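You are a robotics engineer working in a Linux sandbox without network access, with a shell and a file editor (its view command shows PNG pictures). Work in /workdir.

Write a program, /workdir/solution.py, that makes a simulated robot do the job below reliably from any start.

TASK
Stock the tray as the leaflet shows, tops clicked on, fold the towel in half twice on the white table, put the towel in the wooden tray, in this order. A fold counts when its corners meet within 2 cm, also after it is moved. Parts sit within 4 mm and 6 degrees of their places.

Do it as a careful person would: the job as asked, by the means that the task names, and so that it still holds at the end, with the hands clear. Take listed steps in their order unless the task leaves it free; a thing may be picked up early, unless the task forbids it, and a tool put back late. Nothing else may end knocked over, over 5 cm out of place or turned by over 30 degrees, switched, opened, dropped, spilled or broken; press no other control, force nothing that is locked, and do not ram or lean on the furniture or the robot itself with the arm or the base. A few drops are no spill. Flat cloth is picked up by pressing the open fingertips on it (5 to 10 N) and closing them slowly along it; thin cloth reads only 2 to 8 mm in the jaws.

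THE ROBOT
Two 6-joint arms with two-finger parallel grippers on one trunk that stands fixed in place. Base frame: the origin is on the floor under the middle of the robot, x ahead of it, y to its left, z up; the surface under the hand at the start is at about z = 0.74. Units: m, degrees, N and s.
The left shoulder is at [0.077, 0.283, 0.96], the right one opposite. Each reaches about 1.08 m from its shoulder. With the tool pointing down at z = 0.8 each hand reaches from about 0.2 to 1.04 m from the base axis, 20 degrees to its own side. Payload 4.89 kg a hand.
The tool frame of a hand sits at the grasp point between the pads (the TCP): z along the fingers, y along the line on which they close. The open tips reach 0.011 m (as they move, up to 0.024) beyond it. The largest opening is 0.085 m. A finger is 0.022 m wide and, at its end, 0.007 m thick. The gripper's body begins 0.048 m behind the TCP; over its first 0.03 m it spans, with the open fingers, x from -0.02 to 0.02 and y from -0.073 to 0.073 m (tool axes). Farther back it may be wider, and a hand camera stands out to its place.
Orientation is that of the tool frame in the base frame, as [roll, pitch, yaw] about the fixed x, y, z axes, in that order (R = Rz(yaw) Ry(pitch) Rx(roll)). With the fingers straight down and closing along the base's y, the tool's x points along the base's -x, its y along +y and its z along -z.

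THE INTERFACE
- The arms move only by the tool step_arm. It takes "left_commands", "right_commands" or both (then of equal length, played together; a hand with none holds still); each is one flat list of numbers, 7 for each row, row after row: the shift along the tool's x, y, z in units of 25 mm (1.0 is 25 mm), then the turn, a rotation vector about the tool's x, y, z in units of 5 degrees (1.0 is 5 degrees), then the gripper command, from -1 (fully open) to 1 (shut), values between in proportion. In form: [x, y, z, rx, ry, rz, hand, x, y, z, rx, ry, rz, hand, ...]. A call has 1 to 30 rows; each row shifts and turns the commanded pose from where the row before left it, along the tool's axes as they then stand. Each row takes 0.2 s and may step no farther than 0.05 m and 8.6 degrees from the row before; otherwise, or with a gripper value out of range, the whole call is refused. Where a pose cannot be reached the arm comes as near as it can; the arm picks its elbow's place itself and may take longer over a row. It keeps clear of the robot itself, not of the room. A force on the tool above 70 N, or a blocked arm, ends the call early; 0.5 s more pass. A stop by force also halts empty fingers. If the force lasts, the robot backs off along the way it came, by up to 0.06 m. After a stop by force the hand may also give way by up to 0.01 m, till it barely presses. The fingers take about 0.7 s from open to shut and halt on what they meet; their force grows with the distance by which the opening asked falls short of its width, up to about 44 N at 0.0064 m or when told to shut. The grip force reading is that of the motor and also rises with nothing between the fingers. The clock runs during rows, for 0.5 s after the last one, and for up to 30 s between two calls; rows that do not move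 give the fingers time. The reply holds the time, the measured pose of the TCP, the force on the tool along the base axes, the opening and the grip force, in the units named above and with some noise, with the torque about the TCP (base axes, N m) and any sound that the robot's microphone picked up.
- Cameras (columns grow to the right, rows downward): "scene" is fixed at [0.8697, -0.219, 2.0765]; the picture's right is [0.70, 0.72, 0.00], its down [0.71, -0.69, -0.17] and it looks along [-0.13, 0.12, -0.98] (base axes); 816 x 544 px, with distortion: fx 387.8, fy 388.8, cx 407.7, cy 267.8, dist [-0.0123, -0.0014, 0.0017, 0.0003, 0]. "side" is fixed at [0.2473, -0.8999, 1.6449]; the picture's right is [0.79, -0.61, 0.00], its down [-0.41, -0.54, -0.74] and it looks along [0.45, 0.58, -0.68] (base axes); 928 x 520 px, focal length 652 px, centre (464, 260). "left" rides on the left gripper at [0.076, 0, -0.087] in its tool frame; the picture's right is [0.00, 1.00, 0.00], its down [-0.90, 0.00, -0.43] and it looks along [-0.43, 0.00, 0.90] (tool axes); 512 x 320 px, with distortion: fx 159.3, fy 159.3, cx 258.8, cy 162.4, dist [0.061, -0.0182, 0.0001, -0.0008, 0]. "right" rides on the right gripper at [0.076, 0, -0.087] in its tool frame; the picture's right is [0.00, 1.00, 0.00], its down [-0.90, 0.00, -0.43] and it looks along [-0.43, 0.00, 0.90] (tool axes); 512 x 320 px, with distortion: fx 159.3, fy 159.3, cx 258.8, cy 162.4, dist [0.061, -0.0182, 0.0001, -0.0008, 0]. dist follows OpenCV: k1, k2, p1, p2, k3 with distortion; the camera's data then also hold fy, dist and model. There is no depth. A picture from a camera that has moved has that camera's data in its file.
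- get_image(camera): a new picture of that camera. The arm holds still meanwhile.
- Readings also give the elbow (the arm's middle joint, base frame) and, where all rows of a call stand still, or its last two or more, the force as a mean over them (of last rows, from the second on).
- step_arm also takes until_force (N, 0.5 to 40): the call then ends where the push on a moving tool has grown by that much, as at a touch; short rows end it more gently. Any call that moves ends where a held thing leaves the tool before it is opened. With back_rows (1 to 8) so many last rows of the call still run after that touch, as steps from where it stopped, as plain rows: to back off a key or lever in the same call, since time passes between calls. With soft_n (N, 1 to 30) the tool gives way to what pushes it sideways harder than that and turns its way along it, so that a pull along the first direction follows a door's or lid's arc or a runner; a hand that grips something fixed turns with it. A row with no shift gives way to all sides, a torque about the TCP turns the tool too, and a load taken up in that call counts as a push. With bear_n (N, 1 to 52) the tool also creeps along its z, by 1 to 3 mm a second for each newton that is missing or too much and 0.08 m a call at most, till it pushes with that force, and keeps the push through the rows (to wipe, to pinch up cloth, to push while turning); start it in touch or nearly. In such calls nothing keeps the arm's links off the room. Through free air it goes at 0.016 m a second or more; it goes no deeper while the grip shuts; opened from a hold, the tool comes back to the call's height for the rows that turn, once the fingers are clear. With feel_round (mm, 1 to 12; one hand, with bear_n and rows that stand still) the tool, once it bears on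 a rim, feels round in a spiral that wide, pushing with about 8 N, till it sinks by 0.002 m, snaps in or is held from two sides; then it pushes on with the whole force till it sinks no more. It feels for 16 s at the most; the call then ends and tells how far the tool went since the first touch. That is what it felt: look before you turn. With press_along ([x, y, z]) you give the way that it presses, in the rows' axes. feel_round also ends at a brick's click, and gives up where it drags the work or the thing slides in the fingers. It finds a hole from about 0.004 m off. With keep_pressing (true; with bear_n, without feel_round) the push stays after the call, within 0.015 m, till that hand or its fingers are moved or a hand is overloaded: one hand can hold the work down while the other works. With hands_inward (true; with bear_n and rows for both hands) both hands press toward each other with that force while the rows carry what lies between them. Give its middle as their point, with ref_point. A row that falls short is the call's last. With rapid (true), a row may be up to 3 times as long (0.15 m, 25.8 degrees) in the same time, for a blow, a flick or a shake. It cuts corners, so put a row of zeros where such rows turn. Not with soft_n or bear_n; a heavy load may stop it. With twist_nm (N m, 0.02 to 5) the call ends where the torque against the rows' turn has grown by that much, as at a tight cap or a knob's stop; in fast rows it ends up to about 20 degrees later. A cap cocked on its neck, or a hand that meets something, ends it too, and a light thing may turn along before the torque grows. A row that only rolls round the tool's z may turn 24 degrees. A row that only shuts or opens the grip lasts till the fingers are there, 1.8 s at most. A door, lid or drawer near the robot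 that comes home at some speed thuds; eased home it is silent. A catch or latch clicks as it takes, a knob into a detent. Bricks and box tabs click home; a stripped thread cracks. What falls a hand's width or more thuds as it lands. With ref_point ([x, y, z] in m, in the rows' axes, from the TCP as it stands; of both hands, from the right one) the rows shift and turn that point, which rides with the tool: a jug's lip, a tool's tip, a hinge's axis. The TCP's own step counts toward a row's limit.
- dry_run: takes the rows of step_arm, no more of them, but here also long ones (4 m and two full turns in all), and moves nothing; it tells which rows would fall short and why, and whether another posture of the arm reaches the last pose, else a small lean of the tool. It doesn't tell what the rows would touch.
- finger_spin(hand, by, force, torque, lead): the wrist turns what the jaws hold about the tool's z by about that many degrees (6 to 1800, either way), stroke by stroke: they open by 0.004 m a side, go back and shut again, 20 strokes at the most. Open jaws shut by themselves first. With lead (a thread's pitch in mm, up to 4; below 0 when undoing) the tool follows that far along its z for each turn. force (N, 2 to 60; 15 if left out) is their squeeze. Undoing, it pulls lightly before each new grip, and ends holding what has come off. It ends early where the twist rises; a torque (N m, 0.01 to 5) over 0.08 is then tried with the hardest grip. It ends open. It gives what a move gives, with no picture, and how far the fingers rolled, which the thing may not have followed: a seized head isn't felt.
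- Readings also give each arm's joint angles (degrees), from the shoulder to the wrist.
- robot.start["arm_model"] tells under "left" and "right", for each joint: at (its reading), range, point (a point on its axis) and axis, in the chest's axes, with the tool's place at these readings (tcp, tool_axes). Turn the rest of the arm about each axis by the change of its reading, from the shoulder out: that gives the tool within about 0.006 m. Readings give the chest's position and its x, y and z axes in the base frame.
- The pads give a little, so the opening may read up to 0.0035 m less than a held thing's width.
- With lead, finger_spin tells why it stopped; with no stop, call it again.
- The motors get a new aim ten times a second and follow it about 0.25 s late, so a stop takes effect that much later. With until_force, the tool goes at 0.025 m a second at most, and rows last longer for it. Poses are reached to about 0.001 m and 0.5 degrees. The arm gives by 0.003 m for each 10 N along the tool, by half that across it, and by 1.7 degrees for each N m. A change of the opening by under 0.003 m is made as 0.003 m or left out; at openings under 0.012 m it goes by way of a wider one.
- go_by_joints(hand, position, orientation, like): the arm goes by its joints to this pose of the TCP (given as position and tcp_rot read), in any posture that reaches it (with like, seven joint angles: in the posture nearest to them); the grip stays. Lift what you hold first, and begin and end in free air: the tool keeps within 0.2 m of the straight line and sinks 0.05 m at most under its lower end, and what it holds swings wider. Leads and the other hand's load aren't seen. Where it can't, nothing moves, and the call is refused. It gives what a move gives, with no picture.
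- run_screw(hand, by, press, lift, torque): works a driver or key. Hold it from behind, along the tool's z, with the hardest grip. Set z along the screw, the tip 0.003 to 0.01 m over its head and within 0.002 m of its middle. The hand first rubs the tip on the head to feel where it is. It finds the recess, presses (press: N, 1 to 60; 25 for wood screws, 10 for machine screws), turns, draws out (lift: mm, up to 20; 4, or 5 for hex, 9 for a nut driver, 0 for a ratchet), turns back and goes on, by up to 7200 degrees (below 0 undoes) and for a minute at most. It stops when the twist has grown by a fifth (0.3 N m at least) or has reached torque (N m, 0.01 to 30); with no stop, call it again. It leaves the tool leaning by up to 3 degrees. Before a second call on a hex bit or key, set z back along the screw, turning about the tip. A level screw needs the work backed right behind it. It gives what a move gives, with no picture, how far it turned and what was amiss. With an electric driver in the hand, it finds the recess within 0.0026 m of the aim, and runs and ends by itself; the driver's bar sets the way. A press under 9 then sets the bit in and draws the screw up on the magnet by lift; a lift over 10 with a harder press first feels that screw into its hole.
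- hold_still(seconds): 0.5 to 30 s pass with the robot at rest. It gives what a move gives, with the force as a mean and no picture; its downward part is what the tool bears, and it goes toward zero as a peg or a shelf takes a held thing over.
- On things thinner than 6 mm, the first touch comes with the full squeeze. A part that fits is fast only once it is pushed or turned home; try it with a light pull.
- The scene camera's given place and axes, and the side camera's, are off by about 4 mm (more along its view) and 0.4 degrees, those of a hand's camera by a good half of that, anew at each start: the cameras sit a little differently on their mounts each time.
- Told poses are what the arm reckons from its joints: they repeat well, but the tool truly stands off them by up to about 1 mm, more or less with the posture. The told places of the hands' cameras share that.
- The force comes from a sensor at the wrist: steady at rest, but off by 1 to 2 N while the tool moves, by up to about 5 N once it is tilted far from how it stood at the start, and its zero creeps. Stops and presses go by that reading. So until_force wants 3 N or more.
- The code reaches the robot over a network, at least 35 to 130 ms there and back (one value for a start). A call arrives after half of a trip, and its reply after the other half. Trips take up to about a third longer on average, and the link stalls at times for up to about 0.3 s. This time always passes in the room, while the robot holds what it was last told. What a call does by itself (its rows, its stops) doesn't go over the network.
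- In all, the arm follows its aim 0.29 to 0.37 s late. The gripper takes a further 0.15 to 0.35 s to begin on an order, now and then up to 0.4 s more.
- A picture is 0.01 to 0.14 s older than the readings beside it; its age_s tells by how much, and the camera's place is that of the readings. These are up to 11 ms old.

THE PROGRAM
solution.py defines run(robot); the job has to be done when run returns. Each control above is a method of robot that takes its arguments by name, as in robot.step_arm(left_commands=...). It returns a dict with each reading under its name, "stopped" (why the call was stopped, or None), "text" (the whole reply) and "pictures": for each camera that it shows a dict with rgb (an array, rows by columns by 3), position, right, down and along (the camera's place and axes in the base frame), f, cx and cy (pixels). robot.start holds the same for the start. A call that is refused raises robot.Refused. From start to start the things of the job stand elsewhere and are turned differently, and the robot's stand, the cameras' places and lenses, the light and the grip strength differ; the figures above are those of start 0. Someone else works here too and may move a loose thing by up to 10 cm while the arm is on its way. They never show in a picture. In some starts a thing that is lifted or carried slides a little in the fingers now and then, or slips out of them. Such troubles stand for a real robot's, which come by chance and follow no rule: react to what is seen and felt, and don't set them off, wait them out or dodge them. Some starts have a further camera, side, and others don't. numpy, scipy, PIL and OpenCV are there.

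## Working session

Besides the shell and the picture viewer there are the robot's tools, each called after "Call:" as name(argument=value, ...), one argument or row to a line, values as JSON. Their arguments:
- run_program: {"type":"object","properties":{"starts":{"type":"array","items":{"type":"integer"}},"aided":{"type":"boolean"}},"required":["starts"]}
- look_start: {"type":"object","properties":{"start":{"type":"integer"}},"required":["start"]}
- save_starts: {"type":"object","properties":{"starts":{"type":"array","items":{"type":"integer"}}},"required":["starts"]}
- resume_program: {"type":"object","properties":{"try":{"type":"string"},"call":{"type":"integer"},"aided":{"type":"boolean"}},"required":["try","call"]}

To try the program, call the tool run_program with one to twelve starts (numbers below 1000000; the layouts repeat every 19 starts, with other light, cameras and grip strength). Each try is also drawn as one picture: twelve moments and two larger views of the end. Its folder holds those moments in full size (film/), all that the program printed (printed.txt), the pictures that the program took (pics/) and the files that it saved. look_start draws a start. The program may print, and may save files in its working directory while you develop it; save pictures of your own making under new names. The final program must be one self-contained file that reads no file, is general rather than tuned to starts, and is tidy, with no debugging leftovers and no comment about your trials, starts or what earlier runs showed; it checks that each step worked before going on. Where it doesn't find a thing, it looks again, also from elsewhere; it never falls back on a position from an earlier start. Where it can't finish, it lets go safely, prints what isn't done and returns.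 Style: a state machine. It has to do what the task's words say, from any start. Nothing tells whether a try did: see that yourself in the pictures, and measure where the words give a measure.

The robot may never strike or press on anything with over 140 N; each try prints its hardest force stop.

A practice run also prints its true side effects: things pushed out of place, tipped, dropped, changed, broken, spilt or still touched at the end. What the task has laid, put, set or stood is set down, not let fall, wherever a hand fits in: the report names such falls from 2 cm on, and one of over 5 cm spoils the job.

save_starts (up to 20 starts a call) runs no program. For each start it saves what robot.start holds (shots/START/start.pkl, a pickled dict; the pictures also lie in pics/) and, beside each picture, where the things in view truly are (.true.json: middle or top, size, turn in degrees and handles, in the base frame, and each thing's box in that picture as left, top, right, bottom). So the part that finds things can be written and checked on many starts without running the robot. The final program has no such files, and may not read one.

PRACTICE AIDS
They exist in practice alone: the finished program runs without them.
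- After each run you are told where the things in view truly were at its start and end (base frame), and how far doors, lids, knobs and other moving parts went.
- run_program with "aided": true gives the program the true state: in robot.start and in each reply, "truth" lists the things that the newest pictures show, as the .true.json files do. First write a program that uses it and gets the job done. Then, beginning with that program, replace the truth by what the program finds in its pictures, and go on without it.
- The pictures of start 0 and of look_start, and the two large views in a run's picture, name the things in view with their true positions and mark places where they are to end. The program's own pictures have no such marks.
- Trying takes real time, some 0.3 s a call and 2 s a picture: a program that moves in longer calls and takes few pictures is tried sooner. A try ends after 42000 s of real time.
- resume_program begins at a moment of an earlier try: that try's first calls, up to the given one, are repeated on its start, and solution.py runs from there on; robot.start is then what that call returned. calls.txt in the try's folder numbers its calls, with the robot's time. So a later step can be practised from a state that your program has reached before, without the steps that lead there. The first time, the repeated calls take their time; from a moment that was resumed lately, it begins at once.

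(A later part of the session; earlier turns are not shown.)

```bash
cd /workdir && cat dev/src/b_vision.py dev/src/c_parts.py
```

```text
# ---------------------------------------------------------------- pictures

def sample(image, pixels):
    """Bilinear samples of an image at pixels (..., 2); zero outside."""
    flat = np.reshape(pixels, (-1, 2)).astype(np.float32)
    values = cv2.remap(image, np.resize(flat, (len(flat) // 512 + 1, 512, 2)), None, cv2.INTER_LINEAR)
    return values.reshape(-1, *image.shape[2:])[:len(flat)].reshape(np.shape(pixels)[:-1] + image.shape[2:])


def slopes(rgb):
    smooth = cv2.GaussianBlur(np.float32(rgb @ [0.3, 0.4, 0.3]), (0, 0), 0.6)
    return np.dstack([cv2.Sobel(smooth, cv2.CV_32F, *d, scale=1 / 8) for d in ((1, 0), (0, 1))])


def table_white(rgb):
    """The colour of the lit table: that of the picture's bright, nearly grey pixels."""
    pixels = rgb[::3, ::3].reshape(-1, 3)
    grey = pixels[np.ptp(pixels, axis=1) <= 0.22 * pixels.max(axis=1)]
    level = grey.min(axis=1)
    return np.median(grey[level >= np.percentile(level, 75)], axis=0) + 1 if len(grey) else np.full(3, 200.0)


def tints(colours):
    """How much each colour, given as a share of the table's white, looks like each material."""
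    r, g, b = np.moveaxis(colours, -1, 0)
    top = colours.max(axis=-1) + 0.03
    hue = (g - b) / (np.maximum(r - b, 0) + 0.02)
    return {"wood": ramp((r - b) / top, 0.2, 0.35) * ramp(hue, 0.2, 0.33) * ramp(hue, 0.95, 0.8),
            "towel": ramp((r - g) / top, 0.08, 0.18) * ramp(hue, 0.36, 0.24),
            "oil": ramp((g - b) / top, 0.15, 0.35) * ramp(hue, 0.8, 1.0),
            "vinegar": ramp((r - g) / top, 0.2, 0.35) * ramp(hue, 0.25, 0.1),
            "black": ramp(top, 0.5, 0.3) * ramp(np.ptp(colours, axis=-1), 0.17, 0.09)}


class View:
    """A picture with its camera. mount: the camera's shift (m) and turn (rad) from where it is told to be."""

    def __init__(self, picture, mount):
        self.rgb = picture["rgb"].astype(np.float32)
        self.told = np.array(picture["position"]), np.array([picture[k] for k in ("right", "down", "along")])
        self.focal = np.array([picture["f"], picture.get("fy", picture["f"])])
        self.middle = np.array([picture["cx"], picture["cy"]])
        self.dist = np.zeros(5) if picture.get("dist") is None else np.array(picture["dist"], float)
        self.free = np.ones(self.rgb.shape[:2], np.float32)
        self.slopes, self.white = slopes(self.rgb), table_white(self.rgb)
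        self.remount(mount)

    def remount(self, mount):
        position, axes = self.told
        self.position = position + mount[:3] @ axes
        self.axes = Rotation.from_rotvec(mount[3:]).as_matrix() @ axes

    def project(self, points):
        c = (points - self.position) @ self.axes.T
        x, y = (np.clip(c[..., k] / np.maximum(c[..., 2], 1e-3), -2, 2) for k in (0, 1))
        k1, k2, p1, p2, k3 = self.dist
        r2 = np.minimum(x * x + y * y, 4.0)
        bulge = 1 + r2 * (k1 + r2 * (k2 + r2 * k3))
        bent = x * bulge + 2 * p1 * x * y + p2 * (r2 + 2 * x * x), y * bulge + 2 * p2 * x * y + p1 * (r2 + 2 * y * y)
        return np.stack(bent, -1) * self.focal + self.middle

    def rays(self, pixels):
        flat = (np.reshape(pixels, (-1, 1, 2)) - self.middle) / self.focal
        xy = cv2.undistortPoints(flat, np.eye(3), self.dist)[:, 0]
        return unit(np.c_[xy, np.ones(len(xy))] @ self.axes).reshape(*np.shape(pixels)[:-1], 3)

    def sees(self, points):
        return sample(self.free, self.project(points)) > 0.9

    def hide(self, spheres):
        """Marks what these spheres cover as unseen."""
        for *centre, radius in spheres:
            sight = centre - self.position
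            if sight @ self.axes[2] > radius:
                rim = centre + radius * circle(14) @ frame(sight).T
                cv2.fillConvexPoly(self.free, np.round(self.project(rim)).astype(np.int32), 0.0)

    def normals(self, points, tangents):
        pixels = self.project(points)
        return pixels, unit(self.project(points + 1e-4 * tangents) - pixels)[..., ::-1] * [1, -1]

    def agreement(self, outline, shifts):
        """How well an outline, moved by each shift, runs along the picture's edges (up to 1).

        An outline is its points, its tangents and the side on which it is lighter (zeros if that is not known)."""
        points, tangents, lighter = outline
        pixels, n = self.normals(points, tangents)
        sign = np.sign(((self.project(points + 1e-4 * lighter) - pixels) * n).sum(1)) * lighter.any(axis=1)
        pixels = self.project(points + shifts[:, None])
        free, g = sample(self.free, pixels), sample(self.slopes, pixels)
        across, along = g[..., 0] * n[:, 0] + g[..., 1] * n[:, 1], g[..., 0] * n[:, 1] - g[..., 1] * n[:, 0]
        power = across ** 2 + along ** 2
        score = np.where(sign, sign * across / (np.sqrt(power) + 6), 0.6 * (across ** 2 - along ** 2) / (power + 6))
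        weight = np.where(sign, 2 / max(np.count_nonzero(sign), 12), 1 / max(np.sum(sign == 0), 30))
        return (score * free) @ weight / np.maximum(free @ weight, 0.7 * weight.sum() + 1e-9)

    def nearest_edges(self, pixels, normals, reach):
        """Where, along each normal, the clearest edge lies, and how far it is to be trusted."""
        steps = np.arange(-reach - 1, reach + 1.01, 0.5)
        line = pixels[:, None] + normals[:, None] * steps[:, None]
        values = sample(self.rgb, line)
        values = (values[:, :-2] + 2 * values[:, 1:-1] + values[:, 2:]) / 4
        slope, offsets = np.linalg.norm(values[:, 2:] - values[:, :-2], axis=-1), steps[2:-2]
        k = np.clip(np.argmax(slope * np.exp(-0.5 * (offsets / reach) ** 2), axis=1), 1, len(offsets) - 2)
        a, b, c = (slope[np.arange(len(k)), k + j] for j in (-1, 0, 1))
        peak = offsets[k] + 0.5 * np.clip(0.5 * (c - a) / np.maximum(2 * b - a - c, 1e-3), -1, 1)
        return pixels + normals * peak[:, None], b / (b + 15) * (sample(self.free, line).min(axis=1) > 0.99)


def fit_outline(views, outline, start, spread, reaches=(4, 2.5, 2), mounted=False):
    """Fits parameters so that outline(parameters, view) lies on edges; returns them and the share that does.

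    With mounted, the last six parameters are the mount of the views' camera."""
    def placed(x, view):
        if mounted:
            view.remount(x[-6:])
        return outline(x, view)

    def misses(u):
        return np.concatenate([t * ((v.project(placed(start + u * spread, v)[0]) - q) * n).sum(1) for v, n, q, t in marks] + [0.3 * u])

    u = np.zeros(len(start))
    for reach in reaches:
        marks = []
        for view in views:
            pixels, normals = view.normals(*placed(start + u * spread, view)[:2])
            marks.append((view, normals, *view.nearest_edges(pixels, normals, reach)))
        u = least_squares(misses, u, loss="cauchy", f_scale=0.15 * reach, max_nfev=8).x
    trust = np.concatenate([mark[3] for mark in marks])
    return start + u * spread, trust[np.abs(misses(u)[:len(trust)]) < 0.6 * trust].sum() / (trust.sum() + 1)


def mean_under(image, mask):
    return cv2.filter2D(np.float32(image), -1, np.float32(mask / mask.sum()))


class Chart:
    """A level grid over a part of the room; rows run along x, columns along y."""

    def __init__(self, low, high, step):
        self.low, self.step = np.array(low[:2], float), step
        self.xy = np.stack(np.meshgrid(*[np.arange(a, b, step) for a, b in zip(self.low, high)], indexing="ij"), -1)

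    def points(self, z):
        return np.dstack([self.xy, np.full(self.xy.shape[:2], z)])

    def draw(self, view, z):
        """The view's colours, as shares of white, as they would lie at height z, and where it sees them."""
        pixels = view.project(self.points(z))
        return sample(view.rgb, pixels) / view.white, sample(view.free, pixels)

    def read(self, image, points):
        return sample(np.float32(image), (np.asarray(points)[..., 1::-1] - self.low[::-1]) / self.step)

    def kernel(self, reach):
        a = np.arange(-round(reach / self.step), round(reach / self.step) + 1) * self.step
        return np.stack(np.meshgrid(a, a, indexing="ij"), -1)

    def disc(self, radius):
        return np.uint8(np.linalg.norm(self.kernel(radius), axis=-1) <= radius)

    def around(self, image, outer, inner=-1.0):
        """The mean of the image over a disc or ring about each cell."""
        r = np.linalg.norm(self.kernel(outer), axis=-1)
        return mean_under(image, (r <= outer) & (r > inner))

    def near(self, point, radius):
        return np.linalg.norm(self.xy - point[:2], axis=-1) < radius

    def peaks(self, score, count=1, gap=0.0):
        score, found = score.copy(), []
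        for _ in range(count):
            k = np.unravel_index(score.argmax(), score.shape)
            found.append((score[k], self.xy[k]))
            score[self.near(self.xy[k], gap)] = -np.inf
        return found


# ---------------------------------------------------------------- the table and what stands fast on it

def rectangle(size, count):
    """Points along a rectangle about the origin, their tangents and the outward normals."""
    normals = np.repeat([heading(a) for a in (0, 90, 180, 270)], count, axis=0)
    tangents = np.cross(UP, normals)
    return (normals + tangents * np.tile(np.linspace(-0.92, 0.92, count), 4)[:, None]) * np.r_[size / 2, 0], tangents, normals


def joined(*outlines):
    return tuple(np.vstack(column) for column in zip(*outlines))


def table_outline(centre):
    """The table's edges, but for the one at the wall."""
    points, tangents, normals = rectangle(TABLE, 50)
    return points[50:] + at(centre, TABLE_Z), tangents[50:], -normals[50:]


def tray_outline(tray, view, wells=range(4)):
    """The silhouette of a tray at x, y, yaw and the rims of these wells."""
    R, out = turn(UP, tray[2]), circle(24)
    points, tangents, normals = rectangle(TRAY, 20)
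    points[:, 2] = np.where((((view.told[0] - at(tray, 0)) @ R - points) * normals).sum(1) > 0, TABLE_Z, TRAY_TOP)
    rims = [(WELLS[k] + 0.0217 * out + TRAY_TOP * UP, np.cross(UP, out), out) for k in wells]
    points, tangents, normals = (column @ R.T for column in joined((points, tangents, normals), *rims))
    return points + at(tray, 0), tangents, normals


def find_table(view):
    shifts = Chart((0.45, -0.4), (1.2, 0.3), 0.005).points(0).reshape(-1, 3)
    scores = np.concatenate([view.agreement(table_outline((0, 0)), part) for part in np.array_split(shifts, 10)])
    return scores.max(), shifts[scores.argmax(), :2]


def find_block(view, table, size, yaws):
    """How clearly a wooden block of this size is seen on the table, and its x, y and yaw."""
    chart = Chart(table - TABLE / 2, table + TABLE / 2, 0.004)
    colours, seen = chart.draw(view, 0.758)
    wood, found = tints(colours)["wood"] * seen, []
    for yaw in yaws:
        edge = (np.abs(chart.kernel(0.75 * max(size) + 0.02) @ turn(UP, yaw)[:2, :2]) - size / 2).max(axis=-1)
        score, xy = chart.peaks(mean_under(wood, (edge < 0) & (edge > -0.02)) - mean_under(wood, (edge > 0.004) & (edge < 0.02)))[0]
        found.append((score, np.r_[xy, yaw]))
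    return max(found, key=lambda f: f[0])


def find_leaflet(view, table):
    """How clearly the leaflet is seen, and its x, y and yaw, from the three brown trays drawn on it."""
    colours = view.rgb / view.white
    brown = np.float32(tints(colours)["wood"] * ramp(colours.mean(2), 0.6, 0.45))
    shifts = Chart(table + [-0.05, -0.5], table + [0.3, 0.35], 0.006).points(0).reshape(-1, 1, 3)
    drawings = np.array([[0.72, 0.29, 0.2, 0.15], [0.13, -0.64, 0.28, 0.17], [-0.6, -0.57, 0.25, 0.34]])

    def level(yaw, size):
        u, v = (drawings[:, :2] + size * circle(10)[:, None, :2] * drawings[:, 2:]).reshape(-1, 2).T
        face = np.c_[-0.0215 + 0.0735 * v, 0.21 * u, 0.8725 + 0.1325 * v]
        return sample(brown, view.project(face @ turn(UP, yaw).T + shifts)).mean(1)

    scores = {yaw: level(yaw, 0.75) - level(yaw, 1.4) for yaw in range(-30, 31, 3)}
    yaw = max(scores, key=lambda a: scores[a].max())
    return scores[yaw].max(), np.r_[shifts[scores[yaw].argmax(), 0, :2], yaw]


# ---------------------------------------------------------------- the parts

DARK, PLAIN, SHINY, UNUSED = range(4)


class Shape:
    """A turned part, in mm. profile: rows of height, radius and the look from there on.
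    marks: circles on it, as x, y, height, radius and 1 if they are darker inside, -1 if lighter."""

    def __init__(self, profile, marks=()):
        self.z, self.r = np.array(profile, float).T[:2] / 1000
        self.looks, self.height = [row[2] for row in profile], self.z[-1]
        rims = [(0, 0, z, r, look == DARK, False) for z, r, look in profile if look != UNUSED]
        rows = []
        for x, y, z, r, sign, mark in rims + [(*m, True) for m in marks]:
            out = circle(int(4 + r) * (1 + mark))
            rows.append(np.c_[(out * r + [x, y, z]) / 1000, np.cross(UP, out), out * sign, np.full(len(out), mark)])
        self.circles = np.vstack(rows)

    def flanks(self, eye):
        """The silhouette lines seen from eye, and the streaks of light between them on metal."""
        rows = []
        for z0, z1, r0, r1, look in zip(self.z, self.z[1:], self.r, self.r[1:], self.looks):
            if z1 - z0 < 0.003 or look == UNUSED:
                continue
            count, slope = int((z1 - z0) / 0.004) + 1, (r1 - r0) / (z1 - z0)
            z = z0 + (z1 - z0) * (np.arange(count) + 0.5) / count
            r = r0 + slope * (z - z0)
            cosine = (r - slope * (z - eye[2])) / (np.hypot(*eye[:2]) + 1e-9)
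            for share in (-1, -0.45, -0.15, 0.15, 0.45, 1) if look == SHINY else (-1, 1):
                a = np.arctan2(eye[1], eye[0]) + share * np.arccos(np.clip(cosine, -1, 1))
                out = np.c_[np.cos(a), np.sin(a), 0 * a]
                row = np.c_[out[:, :2] * r[:, None], z, out * slope + UP, out * (look == DARK), np.full(count, abs(share) < 1)]
                rows.append(row[np.abs(cosine) < 1])
        return rows

    def outline(self, foot, axes, view):
        """The silhouette and the marks that the part shows to this view."""
        eye = (view.position - foot) @ axes
        rows = np.vstack([self.circles] + self.flanks(eye))
        steps = np.arange(-0.081, 0.082, 0.002)
        way = rows[:, None, :3] + unit(eye - rows[:, :3])[:, None] * steps[:, None]
        inside = np.hypot(way[..., 0], way[..., 1]) < np.interp(way[..., 2], self.z, self.r, 0, 0) - 0.0003
        rows = rows[~(inside & ((steps > 0) | (rows[:, 9:] == 0))).any(axis=1)]
        return foot + rows[:, :3] @ axes.T, rows[:, 3:6] @ axes.T, rows[:, 6:9] @ axes.T


@dataclass
class Kind:
    shape: Shape
    count: int
    widest: float       # the height at which it shows best from above
    tips: float         # the height of the fingertips when it is taken standing
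    width: float        # what the jaws then read
    sure: float         # the agreement from which on it counts as seen


CRUET = Shape([(0, 20, UNUSED), (54, 20, DARK), (63, 19.7, DARK), (73, 18, DARK), (85, 10.5, DARK), (102, 10.5, DARK)],
              [(0, 0, 102, 7.2, 1)])
SALT = Shape([(0, 20, PLAIN), (51, 20, PLAIN), (51.1, 16.8, PLAIN), (60, 16.8, PLAIN)], [(0, 0, 60, 13.6, 1), (0, 0, 60, 17, -1)])
PEPPER = Shape([(0, 20, UNUSED), (25, 20, DARK), (51, 20, DARK), (51.1, 16.8, DARK), (60, 16.8, DARK)])
TOP = Shape([(0, 21, PLAIN), (12, 21, PLAIN), (17, 15.5, PLAIN)], [(x, y, 17, 1.5, 1) for x, y, _ in 8.2 * circle(6)])
POURER = Shape([(0, 6.8, DARK), (12, 7, DARK), (12.1, 11.5, SHINY), (21, 11, PLAIN), (21.1, 4, SHINY), (52, 2.2, PLAIN)],
               [(0, 0, 12, 7, 1)])
KINDS = {"oil": Kind(CRUET, 1, 0.068, 0.044, 0.04, 0.4), "vinegar": Kind(CRUET, 1, 0.068, 0.044, 0.04, 0.4),
         "pepper": Kind(PEPPER, 1, 0.048, 0.03, 0.04, 0.5), "top": Kind(TOP, 2, 0.015, 0.003, 0.042, 0.35),
         "salt": Kind(SALT, 1, 0.06, 0.03, 0.04, 0.26), "pourer": Kind(POURER, 2, 0.012, 0.002, 0.022, 0.42)}


@dataclass(eq=False)
class Part:
    name: str
    foot: np.ndarray
    axes: np.ndarray
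    score: float = 0.0

    @property
    def kind(self):
        return KINDS[self.name]

    @property
    def upright(self):
        return self.axes[2, 2] > 0.9

    def point(self, along):
        return self.foot + along * self.axes[:, 2]

    def middle(self):
        return self.point(0.016 if self.name == "pourer" else self.kind.shape.height / 2)

    def moved(self, pose, to):
        """The part as it is once the hand that holds it has gone from one pose to another."""
        R = to[1] @ pose[1].T
        return Part(self.name, to[0] + R @ (self.foot - pose[0]), R @ self.axes)

    def slices(self):
        shape = self.kind.shape
        z = np.union1d(shape.z, np.arange(0, shape.height, 0.012))
        return np.c_[self.foot + z[:, None] * self.axes[:, 2], np.interp(z, shape.z, shape.r)]

    def posts(self):
        """Upright cylinders (x, y, radius, top) that hold the part."""
        x, y, z, r = self.slices().T
        return np.c_[x, y, r, z + r * np.hypot(*self.axes[:2, 2])]

    def spheres(self):
        """Small spheres on the part's skin."""
        rim = circle(6) @ self.axes.T
        return np.vstack([np.c_[s[:3] + max(s[3] - 0.004, 0) * rim, np.full(6, 0.004)] for s in self.slices()])


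def resting(name, xy, step=10):
    """The poses (foot, axes) in which such a part may rest with its telling end at xy."""
    if name == "pourer":
        lying = [turn(UP, yaw) @ turn([0, 1, 0], 94) for yaw in range(0, 360, step)]
        return [(at(xy, TABLE_Z + 0.0117) - 0.006 * axes[:, 2], axes) for axes in lying]
    return [(at(xy, TABLE_Z), turn(UP, yaw)) for yaw in (range(0, 60, 10) if name == "top" else [0])]


def best_pose(views, name, poses, shifts):
    """The part in the best of these poses, each tried at all shifts."""
    shape = KINDS[name].shape
    scores = np.array([np.mean([view.agreement(shape.outline(*pose, view), shifts) for view in views], 0) for pose in poses])
    i, k = np.unravel_index(scores.argmax(), scores.shape)
    return Part(name, poses[i][0] + shifts[k], poses[i][1], scores[i, k])


def fit_part(views, name, poses, reach):
    """The part that fits the views best within reach of these poses, slid and turned on the level."""
    part = best_pose(views, name, poses, square(reach, 0.0012))
    for reach, spread in ((0.0016, 7), (0.0006, 2.5)):
        pivot = part.point(0.007)
        turns = [turn(UP, a) for a in (np.linspace(-spread, spread, 5) if len(poses) > 1 else [0])]
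        part = best_pose(views, name, [(pivot + T @ (part.foot - pivot), T @ part.axes) for T in turns], square(reach, reach / 3))
    return part


def likeness(name, chart, view):
    """For each cell, how much it looks as if such a part were there, and whether the view sees it."""
    colours, seen = chart.draw(view, TABLE_Z + KINDS[name].widest)
    if name in ("salt", "top"):
        gy, gx = np.moveaxis(slopes(colours * 200), -1, 0)
        x, y = np.moveaxis(chart.kernel(0.024), -1, 0)
        band, a = (np.hypot(x, y) > 0.011) & (np.hypot(x, y) < (0.02 if name == "salt" else 0.023)), 2 * np.arctan2(y, x)
        score = sum(cv2.filter2D(np.float32(d / (gx ** 2 + gy ** 2 + 4)), -1, np.float32(k * band / band.sum()))
                    for d, k in ((gx ** 2 - gy ** 2, np.cos(a)), (2 * gx * gy, np.sin(a))))
        score *= chart.around(ramp(colours.min(axis=2), 0.3, 0.5), 0.016)
    else:
        tint = tints(colours)[name if name in ("oil", "vinegar") else "black"]
        radius = 0.0055 if name == "pourer" else 0.015
        score = chart.around(tint, radius) - chart.around(tint, radius + 0.016, radius + 0.007)
    return score, ramp(chart.around(seen, 0.025), 0.8, 1)


def blend(chart, views, measure):
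    """The mean of measure(view) -> (values, seen) over the views, the steep ones counting most."""
    total, weights = 0, 0.1
    for view in views:
        values, seen = measure(view)
        slant = np.linalg.norm(chart.xy - view.position[:2], axis=-1) / (view.position[2] - TABLE_Z)
        weight = seen * np.exp(-(slant / 0.9) ** 2)
        total, weights = total + weight * values, weights + weight
    return total / weights


def candidates(name, chart, views, allowed):
    """The likeliest places of such a part, each fitted to the two views that see it most steeply."""
    found = []
    likely = blend(chart, views, lambda view: likeness(name, chart, view))
    for level, xy in chart.peaks(np.where(allowed, likely, -1), KINDS[name].count + 3, 0.03):
        seeing = sorted((v for v in views if v.sees(at(xy, 0.77) + 0.02 * circle(6)).all()), key=lambda v: apart(v.position, xy))
        if seeing and level > 0.15:
            part = fit_part(seeing[:2], name, resting(name, xy, 20), 0.004 if name == "pourer" else 0.012)
            found.append((part.score + 0.6 * level, part))
    return [part for _, part in sorted(found, key=lambda f: -f[0])]


def towel_mask(chart, views, z):
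    """Where the checked cloth lies."""
    def checks(view):
        colours, seen = chart.draw(view, z)
        red = np.uint8(tints(colours)["towel"] > 0.5)
        return cv2.morphologyEx(red, cv2.MORPH_CLOSE, chart.disc(0.025)), ramp(chart.around(seen, 0.015), 0.8, 1)

    mask = cv2.morphologyEx(np.uint8(blend(chart, views, checks) > 0.45), cv2.MORPH_OPEN, chart.disc(0.008))
    count, labels, stats, _ = cv2.connectedComponentsWithStats(mask)
    return labels == 1 + stats[1:, cv2.CC_STAT_AREA].argmax() if count > 1 else mask > 0
```

```bash
cd /workdir && cat dev/src/d_room.py dev/src/e_worker.py
```

```text
# ---------------------------------------------------------------- keeping clear of things

def box_gap(points, place, size, top):
    d = np.abs((points - at(place, TABLE_Z)) @ turn(UP, place[2])) - [*size / 2, top - TABLE_Z]
    return np.linalg.norm(np.maximum(d, 0), axis=-1) + np.minimum(d.max(axis=-1), 0)


def post_gap(points, posts):
    """The distance of each point to the nearest upright cylinder (rows of x, y, radius, top)."""
    side = np.hypot(points[:, :1] - posts[:, 0], points[:, 1:2] - posts[:, 1]) - posts[:, 2]
    over = points[:, 2:3] - posts[:, 3]
    gap = np.hypot(np.maximum(side, 0), np.maximum(over, 0)) + np.minimum(np.maximum(side, over), 0)
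    return gap.min(axis=1, initial=1.0)


class Room:
    """What is known to stand where, and the poses and ways that keep clear of it."""

    def __init__(self, table, tray, holder, leaflet):
        self.table, self.tray, self.holder, self.leaflet = table, tray, holder, leaflet
        self.loose, self.placed, self.towel = [], {}, np.zeros((0, 4))

    def well(self, k, z=TRAY_FLOOR):
        return at(self.tray, z) + turn(UP, self.tray[2]) @ WELLS[k]

    def fixed_gap(self, points):
        """The distance of each point to the tray, the holder, the leaflet and the walls."""
        back, across, up = ((points - at(self.leaflet, TABLE_Z)) @ turn(UP, self.leaflet[2])).T
        sides = np.c_[0.485 * up - 0.875 * (back + 0.1), np.abs(across) - 0.215, up - 0.27]
        return np.min([box_gap(points, self.tray, TRAY, TRAY_TOP), box_gap(points, self.holder, HOLDER, TABLE_Z + 0.02),
                       np.linalg.norm(np.maximum(sides, 0), axis=1) + np.minimum(sides.max(axis=1), 0),
                       self.table[0] + 0.35 - points[:, 0], self.table[1] + 0.68 - points[:, 1]], axis=0)

    def gap(self, spheres, target=None, towel=True):
        """The least distance of these spheres to anything but the target."""
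        posts = [part.posts() for part in self.loose + list(self.placed.values()) if part is not target]
        posts = np.vstack(posts + [self.towel[:len(self.towel) * towel]])
        gaps = np.minimum(self.fixed_gap(spheres[:, :3]), post_gap(spheres[:, :3], posts)) - spheres[:, 3]
        return min(gaps.min(), 10 * (spheres[:, 2] - spheres[:, 3] - TABLE_Z).min())

    def clearance(self, hand, poses, spheres, target=None, towel=True):
        """The least gap of the arm and these spheres of its hand over the poses; below 0 if one is out of reach."""
        postures = [posture(hand, pose) for pose in poses]
        if None in postures or np.abs(np.diff([roll for roll, _ in postures])).max(initial=0) > 90:
            return -1.0
        arms = [np.c_[np.vstack([np.linspace(joints[0], joints[1], 5), joints[2:]]), np.full(7, 0.062)] for _, joints in postures]
        return self.gap(np.vstack(arms + [carried(spheres, pose) for pose in poses]), target, towel)

    def way(self, hand, start, goal, spheres):
        """Poses that lead from start to goal as low as is safe."""
        half = sweep([start, goal], 2)[0]
        tried = []
        for z in np.arange(max(start[0][2], goal[0][2]), 1.2, 0.02):
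            for R in (half[1], turn(UP, 180) @ half[1]):
                way = [(at(start[0], z), start[1]), (at(half[0], z), R), (at(goal[0], z), goal[1])]
                gap = self.clearance(hand, sweep(way, int(2 * length(way)) + 2), spheres)
                if gap > 0.012:
                    return way + [goal]
                tried.append((gap, way + [goal]))
                if gap > -1:
                    break
        gap, way = max(tried, key=lambda t: t[0], default=(1, [goal]))
        if gap < 0:
            raise Trouble(f"no clear way for the {hand} hand")
        return way

    def lookout(self, hand, point, like, opening, distance=0.125):
        """A pose near the orientation like whose camera sees the point from as straight above as may be."""
        out, spheres, options = azimuth(hand, point), hand_spheres(opening), []
        for R in [like] + [turn(heading(out - 90), lean) @ tool(out + yaw) for lean in (0, 15, 30, 45) for yaw in range(-150, 151, 30)]:
            for slant in (0, 12, 24, 36, 48):
                sight = turn(heading(out - 90), slant) @ -UP
                across, down, along = CAMERA_AXES @ R.T @ sight
                if abs(across) < 0.7 * along and -0.65 * along < down < -0.1 * along:
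                    options += [(2 * slant + 0.2 * angle_between(R, like) + 400 * more, (point - (distance + more) * sight - R @ CAMERA, R))
                                for more in (0, 0.03, 0.06, 0.1)]
        for _, pose in sorted(options, key=lambda o: o[0]):
            if self.clearance(hand, [pose], spheres) > 0.015:
                return pose
        raise Trouble(f"no place for the {hand} hand to look from")

    def grasp(self, hand, part, options, opening):
        """Of the options (cost, pose), the one with the best mix of cost and room; None if none is safe."""
        spheres, scored = hand_spheres(opening), []
        for cost, pose in options:
            gap = self.clearance(hand, [pose, raised(pose, 0.1)], spheres, part, towel=False)
            body = carried(spheres[18:], pose)
            if gap > 0.002 and (post_gap(body[:, :3], part.posts()) - body[:, 3]).min() > 0.003:
                cloth = (post_gap(carried(spheres, pose)[:, :3], self.towel) - spheres[:, 3]).min()
                scored.append((cost + 4000 * max(0.015 - gap, 0) + 1500 * max(0.01 - cloth, 0), pose))
        return min(scored, key=lambda s: s[0], default=(0, None))[1]


def pinching(point, tips, yaw, pitch, width):
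    """The pose whose fingertips end at height tips, their lower corner at the point if they lean."""
    R = tool(yaw, pitch)
    corner = 0.008 * np.clip(pitch / 30, -1, 1)
    drop = abs((0.011 * np.sign(pitch) - corner) * np.sin(np.radians(pitch)))
    return at(point, tips + drop) - R @ [corner, 0, tip_reach(width)], R


# ---------------------------------------------------------------- looking, going, taking and setting down

ORIGIN = np.zeros(3), np.eye(3)
PARKED = {"left": (np.array([0.33, 0.45, 1.15]), tool(10)), "right": (np.array([0.33, -0.5, 1.15]), tool(-20))}


class Worker:
    def __init__(self, robot):
        self.rig, self.room = Rig(robot), None
        self.mount = {camera: np.zeros(6) for camera in ("left", "right", "scene", "side")}
        self.held = dict.fromkeys(HANDS)

    def view(self, camera):
        view = View(self.rig.picture(camera), self.mount[camera])
        for hand in HANDS:
            pose, spheres = self.rig.pose(hand), hand_spheres(min(self.rig.width(hand), OPEN))
            view.hide(carried(spheres[:-5] if hand == camera else spheres, pose) + [0, 0, 0, 0.002])
            arm = posture(hand, pose, 0)
            if arm and hand != camera:
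                joints = np.vstack([np.linspace(a, b, 6) for a, b in zip(arm[1], arm[1][1:])])
                view.hide(np.c_[joints, np.full(len(joints), 0.065)])
        return view

    def bulk(self, hand, opening=0.0):
        """The spheres of a hand and of what it holds, in tool axes."""
        spheres = hand_spheres(min(max(self.rig.width(hand), opening), OPEN))
        return spheres if self.held[hand] is None else np.vstack([spheres, self.held[hand].spheres()])

    def waiting(self, hand):
        return leaning(hand, at(self.room.table + ([-0.22, 0.42] if hand == "left" else [-0.22, -0.45]), 1.0))

    def travel(self, opening=None, **goals):
        """Takes the named hands to their poses over whatever is in the way; an idle hand makes room first."""
        for hand, goal in goals.items():
            idle = OTHER[hand]
            if idle not in goals and apart(goal[0], self.rig.pose(idle)[0]) < 0.4 < 8 * effort(self.rig.pose(idle), self.waiting(idle)):
                self.travel(**{idle: self.waiting(idle)})
        ways = {hand: self.room.way(hand, self.rig.pose(hand), goal, self.bulk(hand, opening or 0.0)) for hand, goal in goals.items()}
        openings = {}
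        for hand in ways if opening else ():
            if opening > self.rig.opening[hand] and ways[hand][0][0][2] > self.rig.pose(hand)[0][2] + 0.01:
                self.rig.go(hand, ways[hand].pop(0))
            openings[hand] = opening
        stopped = self.rig.move(ways, 0.7 if any(self.held[hand] for hand in goals) else 1.0, openings, rest=1)
        if stopped or any(np.linalg.norm(self.rig.pose(hand)[0] - goal[0]) > 0.012 for hand, goal in goals.items()):
            raise Trouble(f"a hand did not get where it should ({stopped})")

    def safe(self, hand, p, R=None):
        """The pose at p, raised till it is well clear of everything."""
        for rise in np.arange(0, 0.2, 0.02):
            pose = leaning(hand, p + rise * UP, 0) if R is None else (p + rise * UP, R)
            if self.room.clearance(hand, [pose], hand_spheres(OPEN)) > 0.025:
                return pose
        return self.waiting(hand)

    def examine(self, hand, part, like, opening=OPEN):
        """Looks at a part from close above and corrects its pose. Returns whether it is there."""
        for _ in range(3):
            self.travel(opening, **{hand: self.room.lookout(hand, part.point(0.012 if part.name == "pourer" else part.kind.widest), like, opening)})
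            view = self.view(hand)
            if part.name == "pourer":
                chart = Chart(part.point(0.006) - 0.045, part.point(0.006) + 0.045, 0.001)
                plug = chart.peaks(likeness("pourer", chart, view)[0] * chart.near(part.point(0.006), 0.025))[0][1]
                seen = fit_part([view], "pourer", resting("pourer", plug), 0.0024)
            else:
                seen = fit_part([view], part.name, [(at(foot, part.foot[2]), axes) for foot, axes in resting(part.name, part.foot)], 0.02)
            if seen.score < part.kind.sure:
                return False
            off = apart(seen.foot, part.foot)
            part.foot, part.axes, part.score = seen.foot, seen.axes, seen.score
            if off < 0.015:
                break
        return True

    def lower(self, hand, pose, beyond=0.004):
        """Goes down to a pose, slowly at the end, till something bears. Returns how far above the pose that was."""
        if not self.rig.go(hand, raised(pose, 0.004), pace=0.1, until_force=5):
            self.rig.go(hand, raised(pose, -beyond), pace=0.03, until_force=4)
        return self.rig.pose(hand)[0][2] - pose[0][2]

    def take(self, hand, part, pose, opening, width):
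        """Takes the part with the hand at this pose."""
        self.travel(opening, **{hand: raised(pose, part.posts()[:, 3].max() + 0.04 - pose[0][2])})
        if self.rig.go(hand, pose, pace=0.1, until_force=6, rest=1):
            self.rig.shift(hand, 0.05 * UP)
            raise Trouble(f"the fingers met something on the way to the {part.name}")
        self.rig.grip(hand, 0.0)
        if not width - 0.0055 < self.rig.width(hand) < width + 0.003:
            self.rig.grip(hand, opening)
            raise Trouble(f"the {part.name} is not in the jaws")
        held = part.moved(self.rig.pose(hand), self.rig.pose(hand)).moved(self.rig.pose(hand), ORIGIN)
        axis = held.axes[:, 2] * [1, 0, 1]
        self.held[hand] = Part(part.name, held.foot * [1, 0, 1], frame(axis) @ turn(UP, bearing(frame(axis).T @ held.axes[:, 0])))
        self.room.loose.remove(part)

    def let_go(self, hand, by=0.016):
        """Opens the hand a little and returns the part as it then stands."""
        part = self.held[hand].moved(ORIGIN, self.rig.pose(hand))
        self.rig.grip(hand, self.rig.width(hand) + by, rows=2)
        self.held[hand] = None
        return part

    def in_hand(self, hand):
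        """The held part, in tool axes, as the hand's camera sees it."""
        pose, view = self.rig.pose(hand), self.view(hand)
        part, across = self.held[hand].moved(ORIGIN, pose), pose[1][:, 1]
        for reach, spread in ((0.012, 12), (0.002, 3), (0.0007, 1)):
            turns = [turn(across, a) for a in np.linspace(-spread, spread, 7)]
            shifts = square(reach, reach / (10 if reach > 0.01 else 4)) @ pose[1][:, [0, 2, 1]].T
            part = best_pose([view], part.name, [(pose[0] + T @ (part.foot - pose[0]), T @ part.axes) for T in turns], shifts)
        seen = part.moved(pose, ORIGIN)
        seen.score = part.score
        return seen
```

```bash
cd /workdir && cat dev/src/f_stock.py dev/src/z_main.py dev/hooks.py dev/build.py
```

```text
# ---------------------------------------------------------------- stocking the tray

STEPS = [("oil", 0), ("vinegar", 1), ("pourer", 0), ("pourer", 1), ("salt", 2), ("pepper", 3), ("top", 2), ("top", 3)]
BEARERS = ["oil", "vinegar", "salt", "pepper"]
SEAT = {"pourer": 0.09, "top": 0.051}
SURVEY = [(-0.2, 0.46), (-0.02, 0.46), (0.13, 0.42), (0.13, 0.22), (-0.02, 0.2), (-0.2, 0.2), (-0.17, -0.08)]


class Stocker(Worker):
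    """The states that stock the tray. Each state is a method that returns the next one."""

    def __init__(self, robot):
        super().__init__(robot)
        self.steps, self.part, self.wrong = list(STEPS), None, []

    def overview(self):
        self.rig.move({hand: [PARKED[hand]] for hand in HANDS}, openings=dict.fromkeys(HANDS, OPEN))
        for camera in ["scene", "scene"] + ["side"] * ("side" in self.rig.robot.start["pictures"]):
            view = self.view(camera)
            clear, table = find_table(view)
            found = [find_block(view, table, TRAY, range(-30, 31, 3)), find_block(view, table, HOLDER, range(-90, 90, 10)),
                     find_leaflet(view, table)]
            if clear > 0.3 and min(score for score, _ in found) > 0.4:
                self.room = Room(table, *(place for _, place in found))
                return self.calibrate
        raise Trouble("the table, the tray, the holder or the leaflet is not to be seen")

    def calibrate(self):
        """Finds the tray exactly, and with it how each camera sits on its mount."""
        room, scene = self.room, self.view("scene")
        wells = (room.well(1, 0) + room.well(2, 0)) / 2
        rights = [self.safe("right", wells + offset, tool(yaw, pitch)) for offset, yaw, pitch in (
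            ([-0.02, 0, 0.89], 0, 0), ([-0.05, 0, 0.88], 0, 35), ([-0.04, 0.02, 0.9], -80, 0), ([-0.04, -0.02, 0.9], 80, 0))]
        views = {hand: [] for hand in HANDS}
        for k, offset in enumerate(SURVEY):
            goals = {"left": self.safe("left", at(room.table + offset, 0.96)), "right": rights[k] if k < 4 else self.waiting("right")}
            self.travel(OPEN, **goals)
            for hand in HANDS[:2 if k < 4 else 1]:
                views[hand].append(self.view(hand))
        first, shifts = views["right"][0], square(0.03, 0.0015)
        room.tray[:2] += shifts[first.agreement(tray_outline(room.tray, first), shifts).argmax(), :2]
        x, share = fit_outline(views["right"], tray_outline, np.r_[room.tray, np.zeros(6)], np.r_[0.01, 0.01, 2, MOUNT_SPREAD],
                               (7, 5, 3, 2, 2), mounted=True)
        if share < 0.6:
            raise Trouble("the tray's wells are not clearly seen")
        room.table, room.tray, self.mount["right"] = room.table + x[:2] - room.tray[:2], x[:3], x[3:]
        x, _ = fit_outline(views["left"], lambda x, view: joined(table_outline(x), tray_outline(room.tray, view)),
                           np.r_[room.table, np.zeros(6)], np.r_[0.01, 0.01, MOUNT_SPREAD], (9, 6, 4, 2.5, 2), mounted=True)
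        room.table, self.mount["left"] = x[:2], x[2:]
        self.mount["scene"], _ = fit_outline([scene], lambda x, view: joined(table_outline(room.table), tray_outline(room.tray, view)),
                                             np.zeros(6), 2 * MOUNT_SPREAD, (7, 5, 3, 2), mounted=True)
        room.holder, room.leaflet = find_block(scene, room.table, HOLDER, range(-90, 90, 5))[1], find_leaflet(scene, room.table)[1]
        return self.inventory(views["left"] + views["right"][:1])

    def survey(self):
        """Looks over the whole table anew."""
        views = []
        for k, offset in enumerate(SURVEY):
            self.travel(OPEN, left=self.safe("left", at(self.room.table + offset, 0.96)))
            views.append(self.view("left"))
        return self.inventory(views)

    def inventory(self, views):
        """Lists the towel and the parts that are still to be stocked; a doubtful one gets a close look."""
        room = self.room
        chart = Chart(room.table - TABLE / 2, room.table + TABLE / 2, 0.002)
        free = room.fixed_gap(chart.points(TABLE_Z + 0.01).reshape(-1, 3)).reshape(chart.xy.shape[:2]) > 0.002
        cloth = towel_mask(chart, views, TABLE_Z + 0.02)
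        depth = cv2.distanceTransform(np.uint8(cloth), cv2.DIST_L2, 3)[::8, ::8] * chart.step
        room.towel = np.c_[chart.xy[::8, ::8][depth > 0], np.full(np.count_nonzero(depth), 0.012), TABLE_Z + np.minimum(0.035 + depth[depth > 0], 0.07)]
        room.loose, spare = [], {}
        for name in KINDS:
            allowed = free.copy()
            for part in room.loose:
                allowed &= ~chart.near(part.middle(), 0.033 if name != "pourer" else 0.027)
            spare[name] = candidates(name, chart, views, allowed) if any(step[0] == name for step in self.steps) else []
            room.loose += [spare[name].pop(0) for step in self.steps if step[0] == name and spare[name]]
        doubtful = [part for part in room.loose if part.score < part.kind.sure + 0.08]
        while doubtful:
            part = doubtful.pop(0)
            if not self.examine("left", part, self.rig.pose("left")[1]):
                room.loose.remove(part)
                room.loose += spare[part.name][:1]
                doubtful += spare[part.name][:1]
                del spare[part.name][:1]
        return self.choose

    def choose(self):
        if not self.steps:
            return self.stocked
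        found = [part for part in self.room.loose if part.name == self.steps[0][0]]
        if not found:
            raise Trouble(f"no {self.steps[0][0]} is to be seen")
        self.part = min(found, key=lambda part: part.foot[1])
        return self.pick if self.final_grasp(self.part) else self.fetch

    def plain_grasp(self, hand, part, pitches, like):
        """A grasp across the part's widest place, with as little lean as may be."""
        kind, lying = part.kind, not part.upright
        yaws = bearing(part.axes[:, 2]) + np.array([0, 180]) if lying else np.arange(0, 360, 15)
        point = part.point(0.0165) if lying else part.foot
        poses = [(abs(pitch), pinching(point, TABLE_Z + kind.tips, yaw, pitch, kind.width)) for yaw in yaws for pitch in pitches]
        return self.room.grasp(hand, part, [(cost + 0.1 * angle_between(pose[1], like), pose) for cost, pose in poses], kind.width + 0.018)

    def final_grasp(self, part):
        """The grasp with which the right hand can fit the part; None if there is none."""
        if part.upright:
            return self.plain_grasp("right", part, [0], tool(70))
        return self.room.grasp("right", part, [(0, pinching(part.point(0.035), TABLE_Z + 0.0015, bearing(part.axes[:, 2]), -45, 0.006))], 0.024)

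    def seize(self, hand, plan, opening, width):
        """Looks at the chosen part once more and takes it by the grasp that plan gives."""
        part = self.part
        pose = plan(part)
        if not self.examine(hand, part, tool(azimuth(hand, part.foot)) if pose is None else pose[1], max(opening, 0.06)):
            raise Trouble(f"the {part.name} is not where it was")
        pose = plan(part)
        if pose is None:
            raise Trouble(f"the {hand} hand has no room to take the {part.name}")
        self.take(hand, part, pose, opening, width)

    def fetch(self):
        """The left hand takes a part that the right one can't."""
        like, width = tool(azimuth("left", self.part.foot)), self.part.kind.width
        self.seize("left", lambda part: self.plain_grasp("left", part, (0, 12, -12, 25, -25, 38, 50), like), width + 0.018, width)
        return self.hand_over

    def hand_over(self):
        """It sets the part down in a free place, turned as the right hand needs it."""
        room, (p, R) = self.room, self.rig.pose("left")
        part = self.held["left"].moved(ORIGIN, (p, R))
        spots = Chart(room.table + [-0.28, -0.13], room.table + [-0.04, 0.3], 0.02).points(TABLE_Z + 0.012).reshape(-1, 3)
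        free = np.minimum(room.fixed_gap(spots), post_gap(spots, np.vstack([room.towel] + [q.posts() for q in room.loose])))
        for spot in spots[np.argsort(0.1 * spots[:, 1] + 0.05 * spots[:, 0] - np.minimum(free, 0.08))][:40]:
            for T in (turn(UP, a) for a in sorted(range(-165, 181, 15), key=abs)):
                pose = at(spot, 0) + T @ (p - at(part.middle(), 0)), T @ R
                there = part.moved((p, R), pose)
                if room.clearance("left", [raised(pose, 0.012), raised(pose, 0.12)], hand_spheres(part.kind.width + 0.016)) > 0.012 \
                        and (there.upright or abs(bearing(there.axes[:, 2])) < 80) and self.final_grasp(there):
                    self.travel(left=raised(pose, 0.012))
                    self.lower("left", pose)
                    self.part = self.let_go("left")
                    self.part.foot[2] = part.foot[2]
                    room.loose.append(self.part)
                    return self.pick
        raise Trouble("no free place to hand a part over")

    def pick(self):
        width = self.part.kind.width if self.part.upright else 0.007
        self.seize("right", self.final_grasp, width + 0.018, width)
        return self.fit

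    def fitting(self, foot):
        """The right hand's pose that stands the held part on this point."""
        held = self.held["right"]
        pitch = np.degrees(np.arctan2(-held.axes[0, 2], -held.axes[2, 2]))
        R = tool(self.room.tray[2] + (0 if abs(pitch) > 25 else 90), pitch)
        return foot - R @ held.foot, R

    def fit(self):
        """Puts the held part in its well or on its bearer."""
        rig, room, (name, well) = self.rig, self.room, self.steps[0]
        foot = room.placed[BEARERS[well]].point(SEAT[name]) if name in SEAT else room.well(well)
        hover = {"pourer": 0.03, "top": 0.028}.get(name, 0.036)
        self.travel(right=raised(self.fitting(foot), hover))
        self.in_hand("right")
        pose = self.fitting(foot)
        rig.go("right", raised(pose, hover - 0.012), pace=0.2, rest=1)
        self.lower("right", pose)
        if name in SEAT:
            rig.press("right", 25, 2)
        part = self.let_go("right")
        room.placed[name + str(well) if name in SEAT else name] = Part(name, foot, np.eye(3))
        return self.check

    def check(self):
        name, well = self.steps[0]
        if name != "pourer":
            if not self.examine("right", self.room.placed[name + str(well) if name in SEAT else name], tool(90), 0.06):
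                raise Trouble(f"the {name} is not in its place")
        self.steps.pop(0)
        return self.choose

    def stocked(self):
        self.travel(OPEN, **{hand: self.waiting(hand) for hand in HANDS})


class Job(Stocker):
    def run(self):
        state, troubles = self.overview, 0
        while state:
            try:
                state = state()
            except Trouble as trouble:
                print(trouble)
                troubles += 1
                state = self.survey if troubles < 3 and not any(self.held.values()) else None


def run(robot):
    Job(robot).run()


# ======== development hooks
import time as _time, pickle as _pickle, functools as _ft, os as _os, traceback as _tb
_LOG = open('log.txt', 'w'); _T0 = _time.time(); _J = []; _N = [0]
def log(*a):
    print(f'[{_time.time()-_T0:.0f}|{_J[0].rig.reply["time"] if _J else 0:.0f}|c{_N[0]}]', *a, file=_LOG, flush=True)
def _mm(v): return np.round(np.array(v) * 1000, 1).tolist()
class _Robot:
    def __init__(s, r): s.r = r; s.start = r.start; s.truth = r.start.get('truth'); s.n = 0
    def __getattr__(s, k):
        f = getattr(s.r, k)
        def g(**kw):
            r = f(**kw); _N[0] += 1
            if k == 'get_image':
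                s.truth = r.get('truth'); s.n += 1
                return r
            extra = [l[:170] for l in r['text'].split('\n') if not l.startswith(('left_', 'right_', 'chest', 'time')) and 'joints allow' not in l and 'as was asked' not in l]
            opts = {a: b for a, b in kw.items() if 'commands' not in a and a != 'press_along'}
            hs = [h for h in HANDS if h + '_commands' in kw] or HANDS
            log('   ', k, len(kw.get(hs[0] + '_commands', [])) // 7, opts or '', *[f"{h[0].upper()} {_mm(r[h+'_position'])} F{r[h+'_contact_force']} w{r[h+'_width']*1000:.1f}" for h in hs], extra or '')
            return r
        return g
    Refused = property(lambda s: s.r.Refused)
def _wrap(cls, name, after=None):
    f = getattr(cls, name)
    @_ft.wraps(f)
    def g(self, *a, **k):
        if after is None: log('STATE', name, getattr(self, 'steps', [])[:1])
        try: r = f(self, *a, **k)
        except Trouble as t:
            log('TROUBLE in', name, t); raise
        if after: after(self, r, *a, **k)
        return r
    setattr(cls, name, g)
_TN = {'oil': 'oil cruet', 'vinegar': 'vinegar cruet', 'salt': 'salt shaker', 'pepper': 'pepper shaker', 'top': 'shaker top', 'pourer': 'pourer'}
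def _err(self, part):
    T = [t for t in (self.rig.robot.truth or []) if t['name'] == _TN[part.name] and 'centre' in t]
    if not T: return ''
    c = part.point(part.kind.shape.height / 2); t = min(T, key=lambda t: np.linalg.norm(c - t['centre']))
    return f"err {_mm(c - t['centre'])} tilt {t['tilt']}"
def _save_view(self, v, camera):
    k = self.rig.robot.n
    st = dict(v.__dict__); st['rgb'] = v.rgb.astype(np.uint8); st['free'] = v.free > 0; del st['slopes']
    st.update(camera=camera, poses={h: self.rig.pose(h) for h in HANDS}, widths={h: self.rig.width(h) for h in HANDS}, truth=self.rig.robot.truth)
    _os.makedirs('views', exist_ok=True); _pickle.dump(st, open(f'views/{k:03d}.pkl', 'wb')); log('    view', k, camera)
_wrap(Worker, 'view', _save_view)
_wrap(Worker, 'examine', lambda s, r, hand, part, *a, **k: log('  examine', hand, part.name, r, _mm(part.foot), f'dir {bearing(part.axes[:,2]):.0f} score {part.score:.2f}', _err(s, part)))
_wrap(Worker, 'in_hand', lambda s, r, hand: log('  in_hand', r.name, 'd', _mm(r.foot - s.held[hand].foot), f'tilt {np.degrees(np.arcsin(np.cross(s.held[hand].axes[:,2], r.axes[:,2])[1])):.1f} score {r.score:.2f}', 'held', _err(s, s.held[hand].moved(ORIGIN, s.rig.pose(hand))), 'seen', _err(s, r.moved(ORIGIN, s.rig.pose(hand)))))
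_wrap(Worker, 'lower', lambda s, r, *a, **k: log('  lower', _mm(r)))
_wrap(Stocker, 'inventory', lambda s, r, views: log('  inventory', [(p.name, _mm(p.foot[:2]), round(float(p.score), 2)) for p in s.room.loose], 'tray', np.round(s.room.tray, 4), 'table', np.round(s.room.table, 4), {k: _mm(m) for k, m in s.mount.items()}))
for _n in STATES: _wrap(Job, _n)
def _dump(job, name):
    room = dict(job.room.__dict__); room['loose'] = [p.__dict__ for p in room['loose']]; room['placed'] = {k: p.__dict__ for k, p in room['placed'].items()}
    _pickle.dump(dict(room=room, mount=job.mount, steps=job.steps, opening=job.rig.opening), open(name, 'wb'))
def _load(job, name):
    d = _pickle.load(open(name, 'rb')); job.room = Room(None, None, None, None); job.room.__dict__.update(d['room'])
    job.room.loose = [Part(**p) for p in job.room.loose]; job.room.placed = {k: Part(**p) for k, p in job.room.placed.items()}
    job.mount, job.steps, job.rig.opening = d['mount'], d['steps'], d['opening']
_choose = Job.choose
def _choose2(self):
    _dump(self, f'state_{_N[0]}.pkl'); return _choose(self)
_choose2.__name__ = 'choose'; Job.choose = _choose2
def run(robot):
    job = Job(_Robot(robot)); _J.append(job)
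    try: job.run()
    except Exception:
        log(_tb.format_exc()); print(_tb.format_exc()[-300:])
import glob,sys,re
src=''.join(open(f).read() for f in sorted(glob.glob('/workdir/dev/src/*.py')))
open('/workdir/dev/core.py','w').write(src)
if 'final' not in sys.argv:
    states=sorted(set(re.findall(r'(?:return|else|=) self\.(\w+)(?=\n| if |,)',src))&set(re.findall(r'def (\w+)\(self\):',src)))
    src+=f'\nSTATES={states}\n'+open('/workdir/dev/hooks.py').read()
    for f in sys.argv[1:]: src+=open(f).read()
    print(states)
open('/workdir/solution.py','w').write(src)
```

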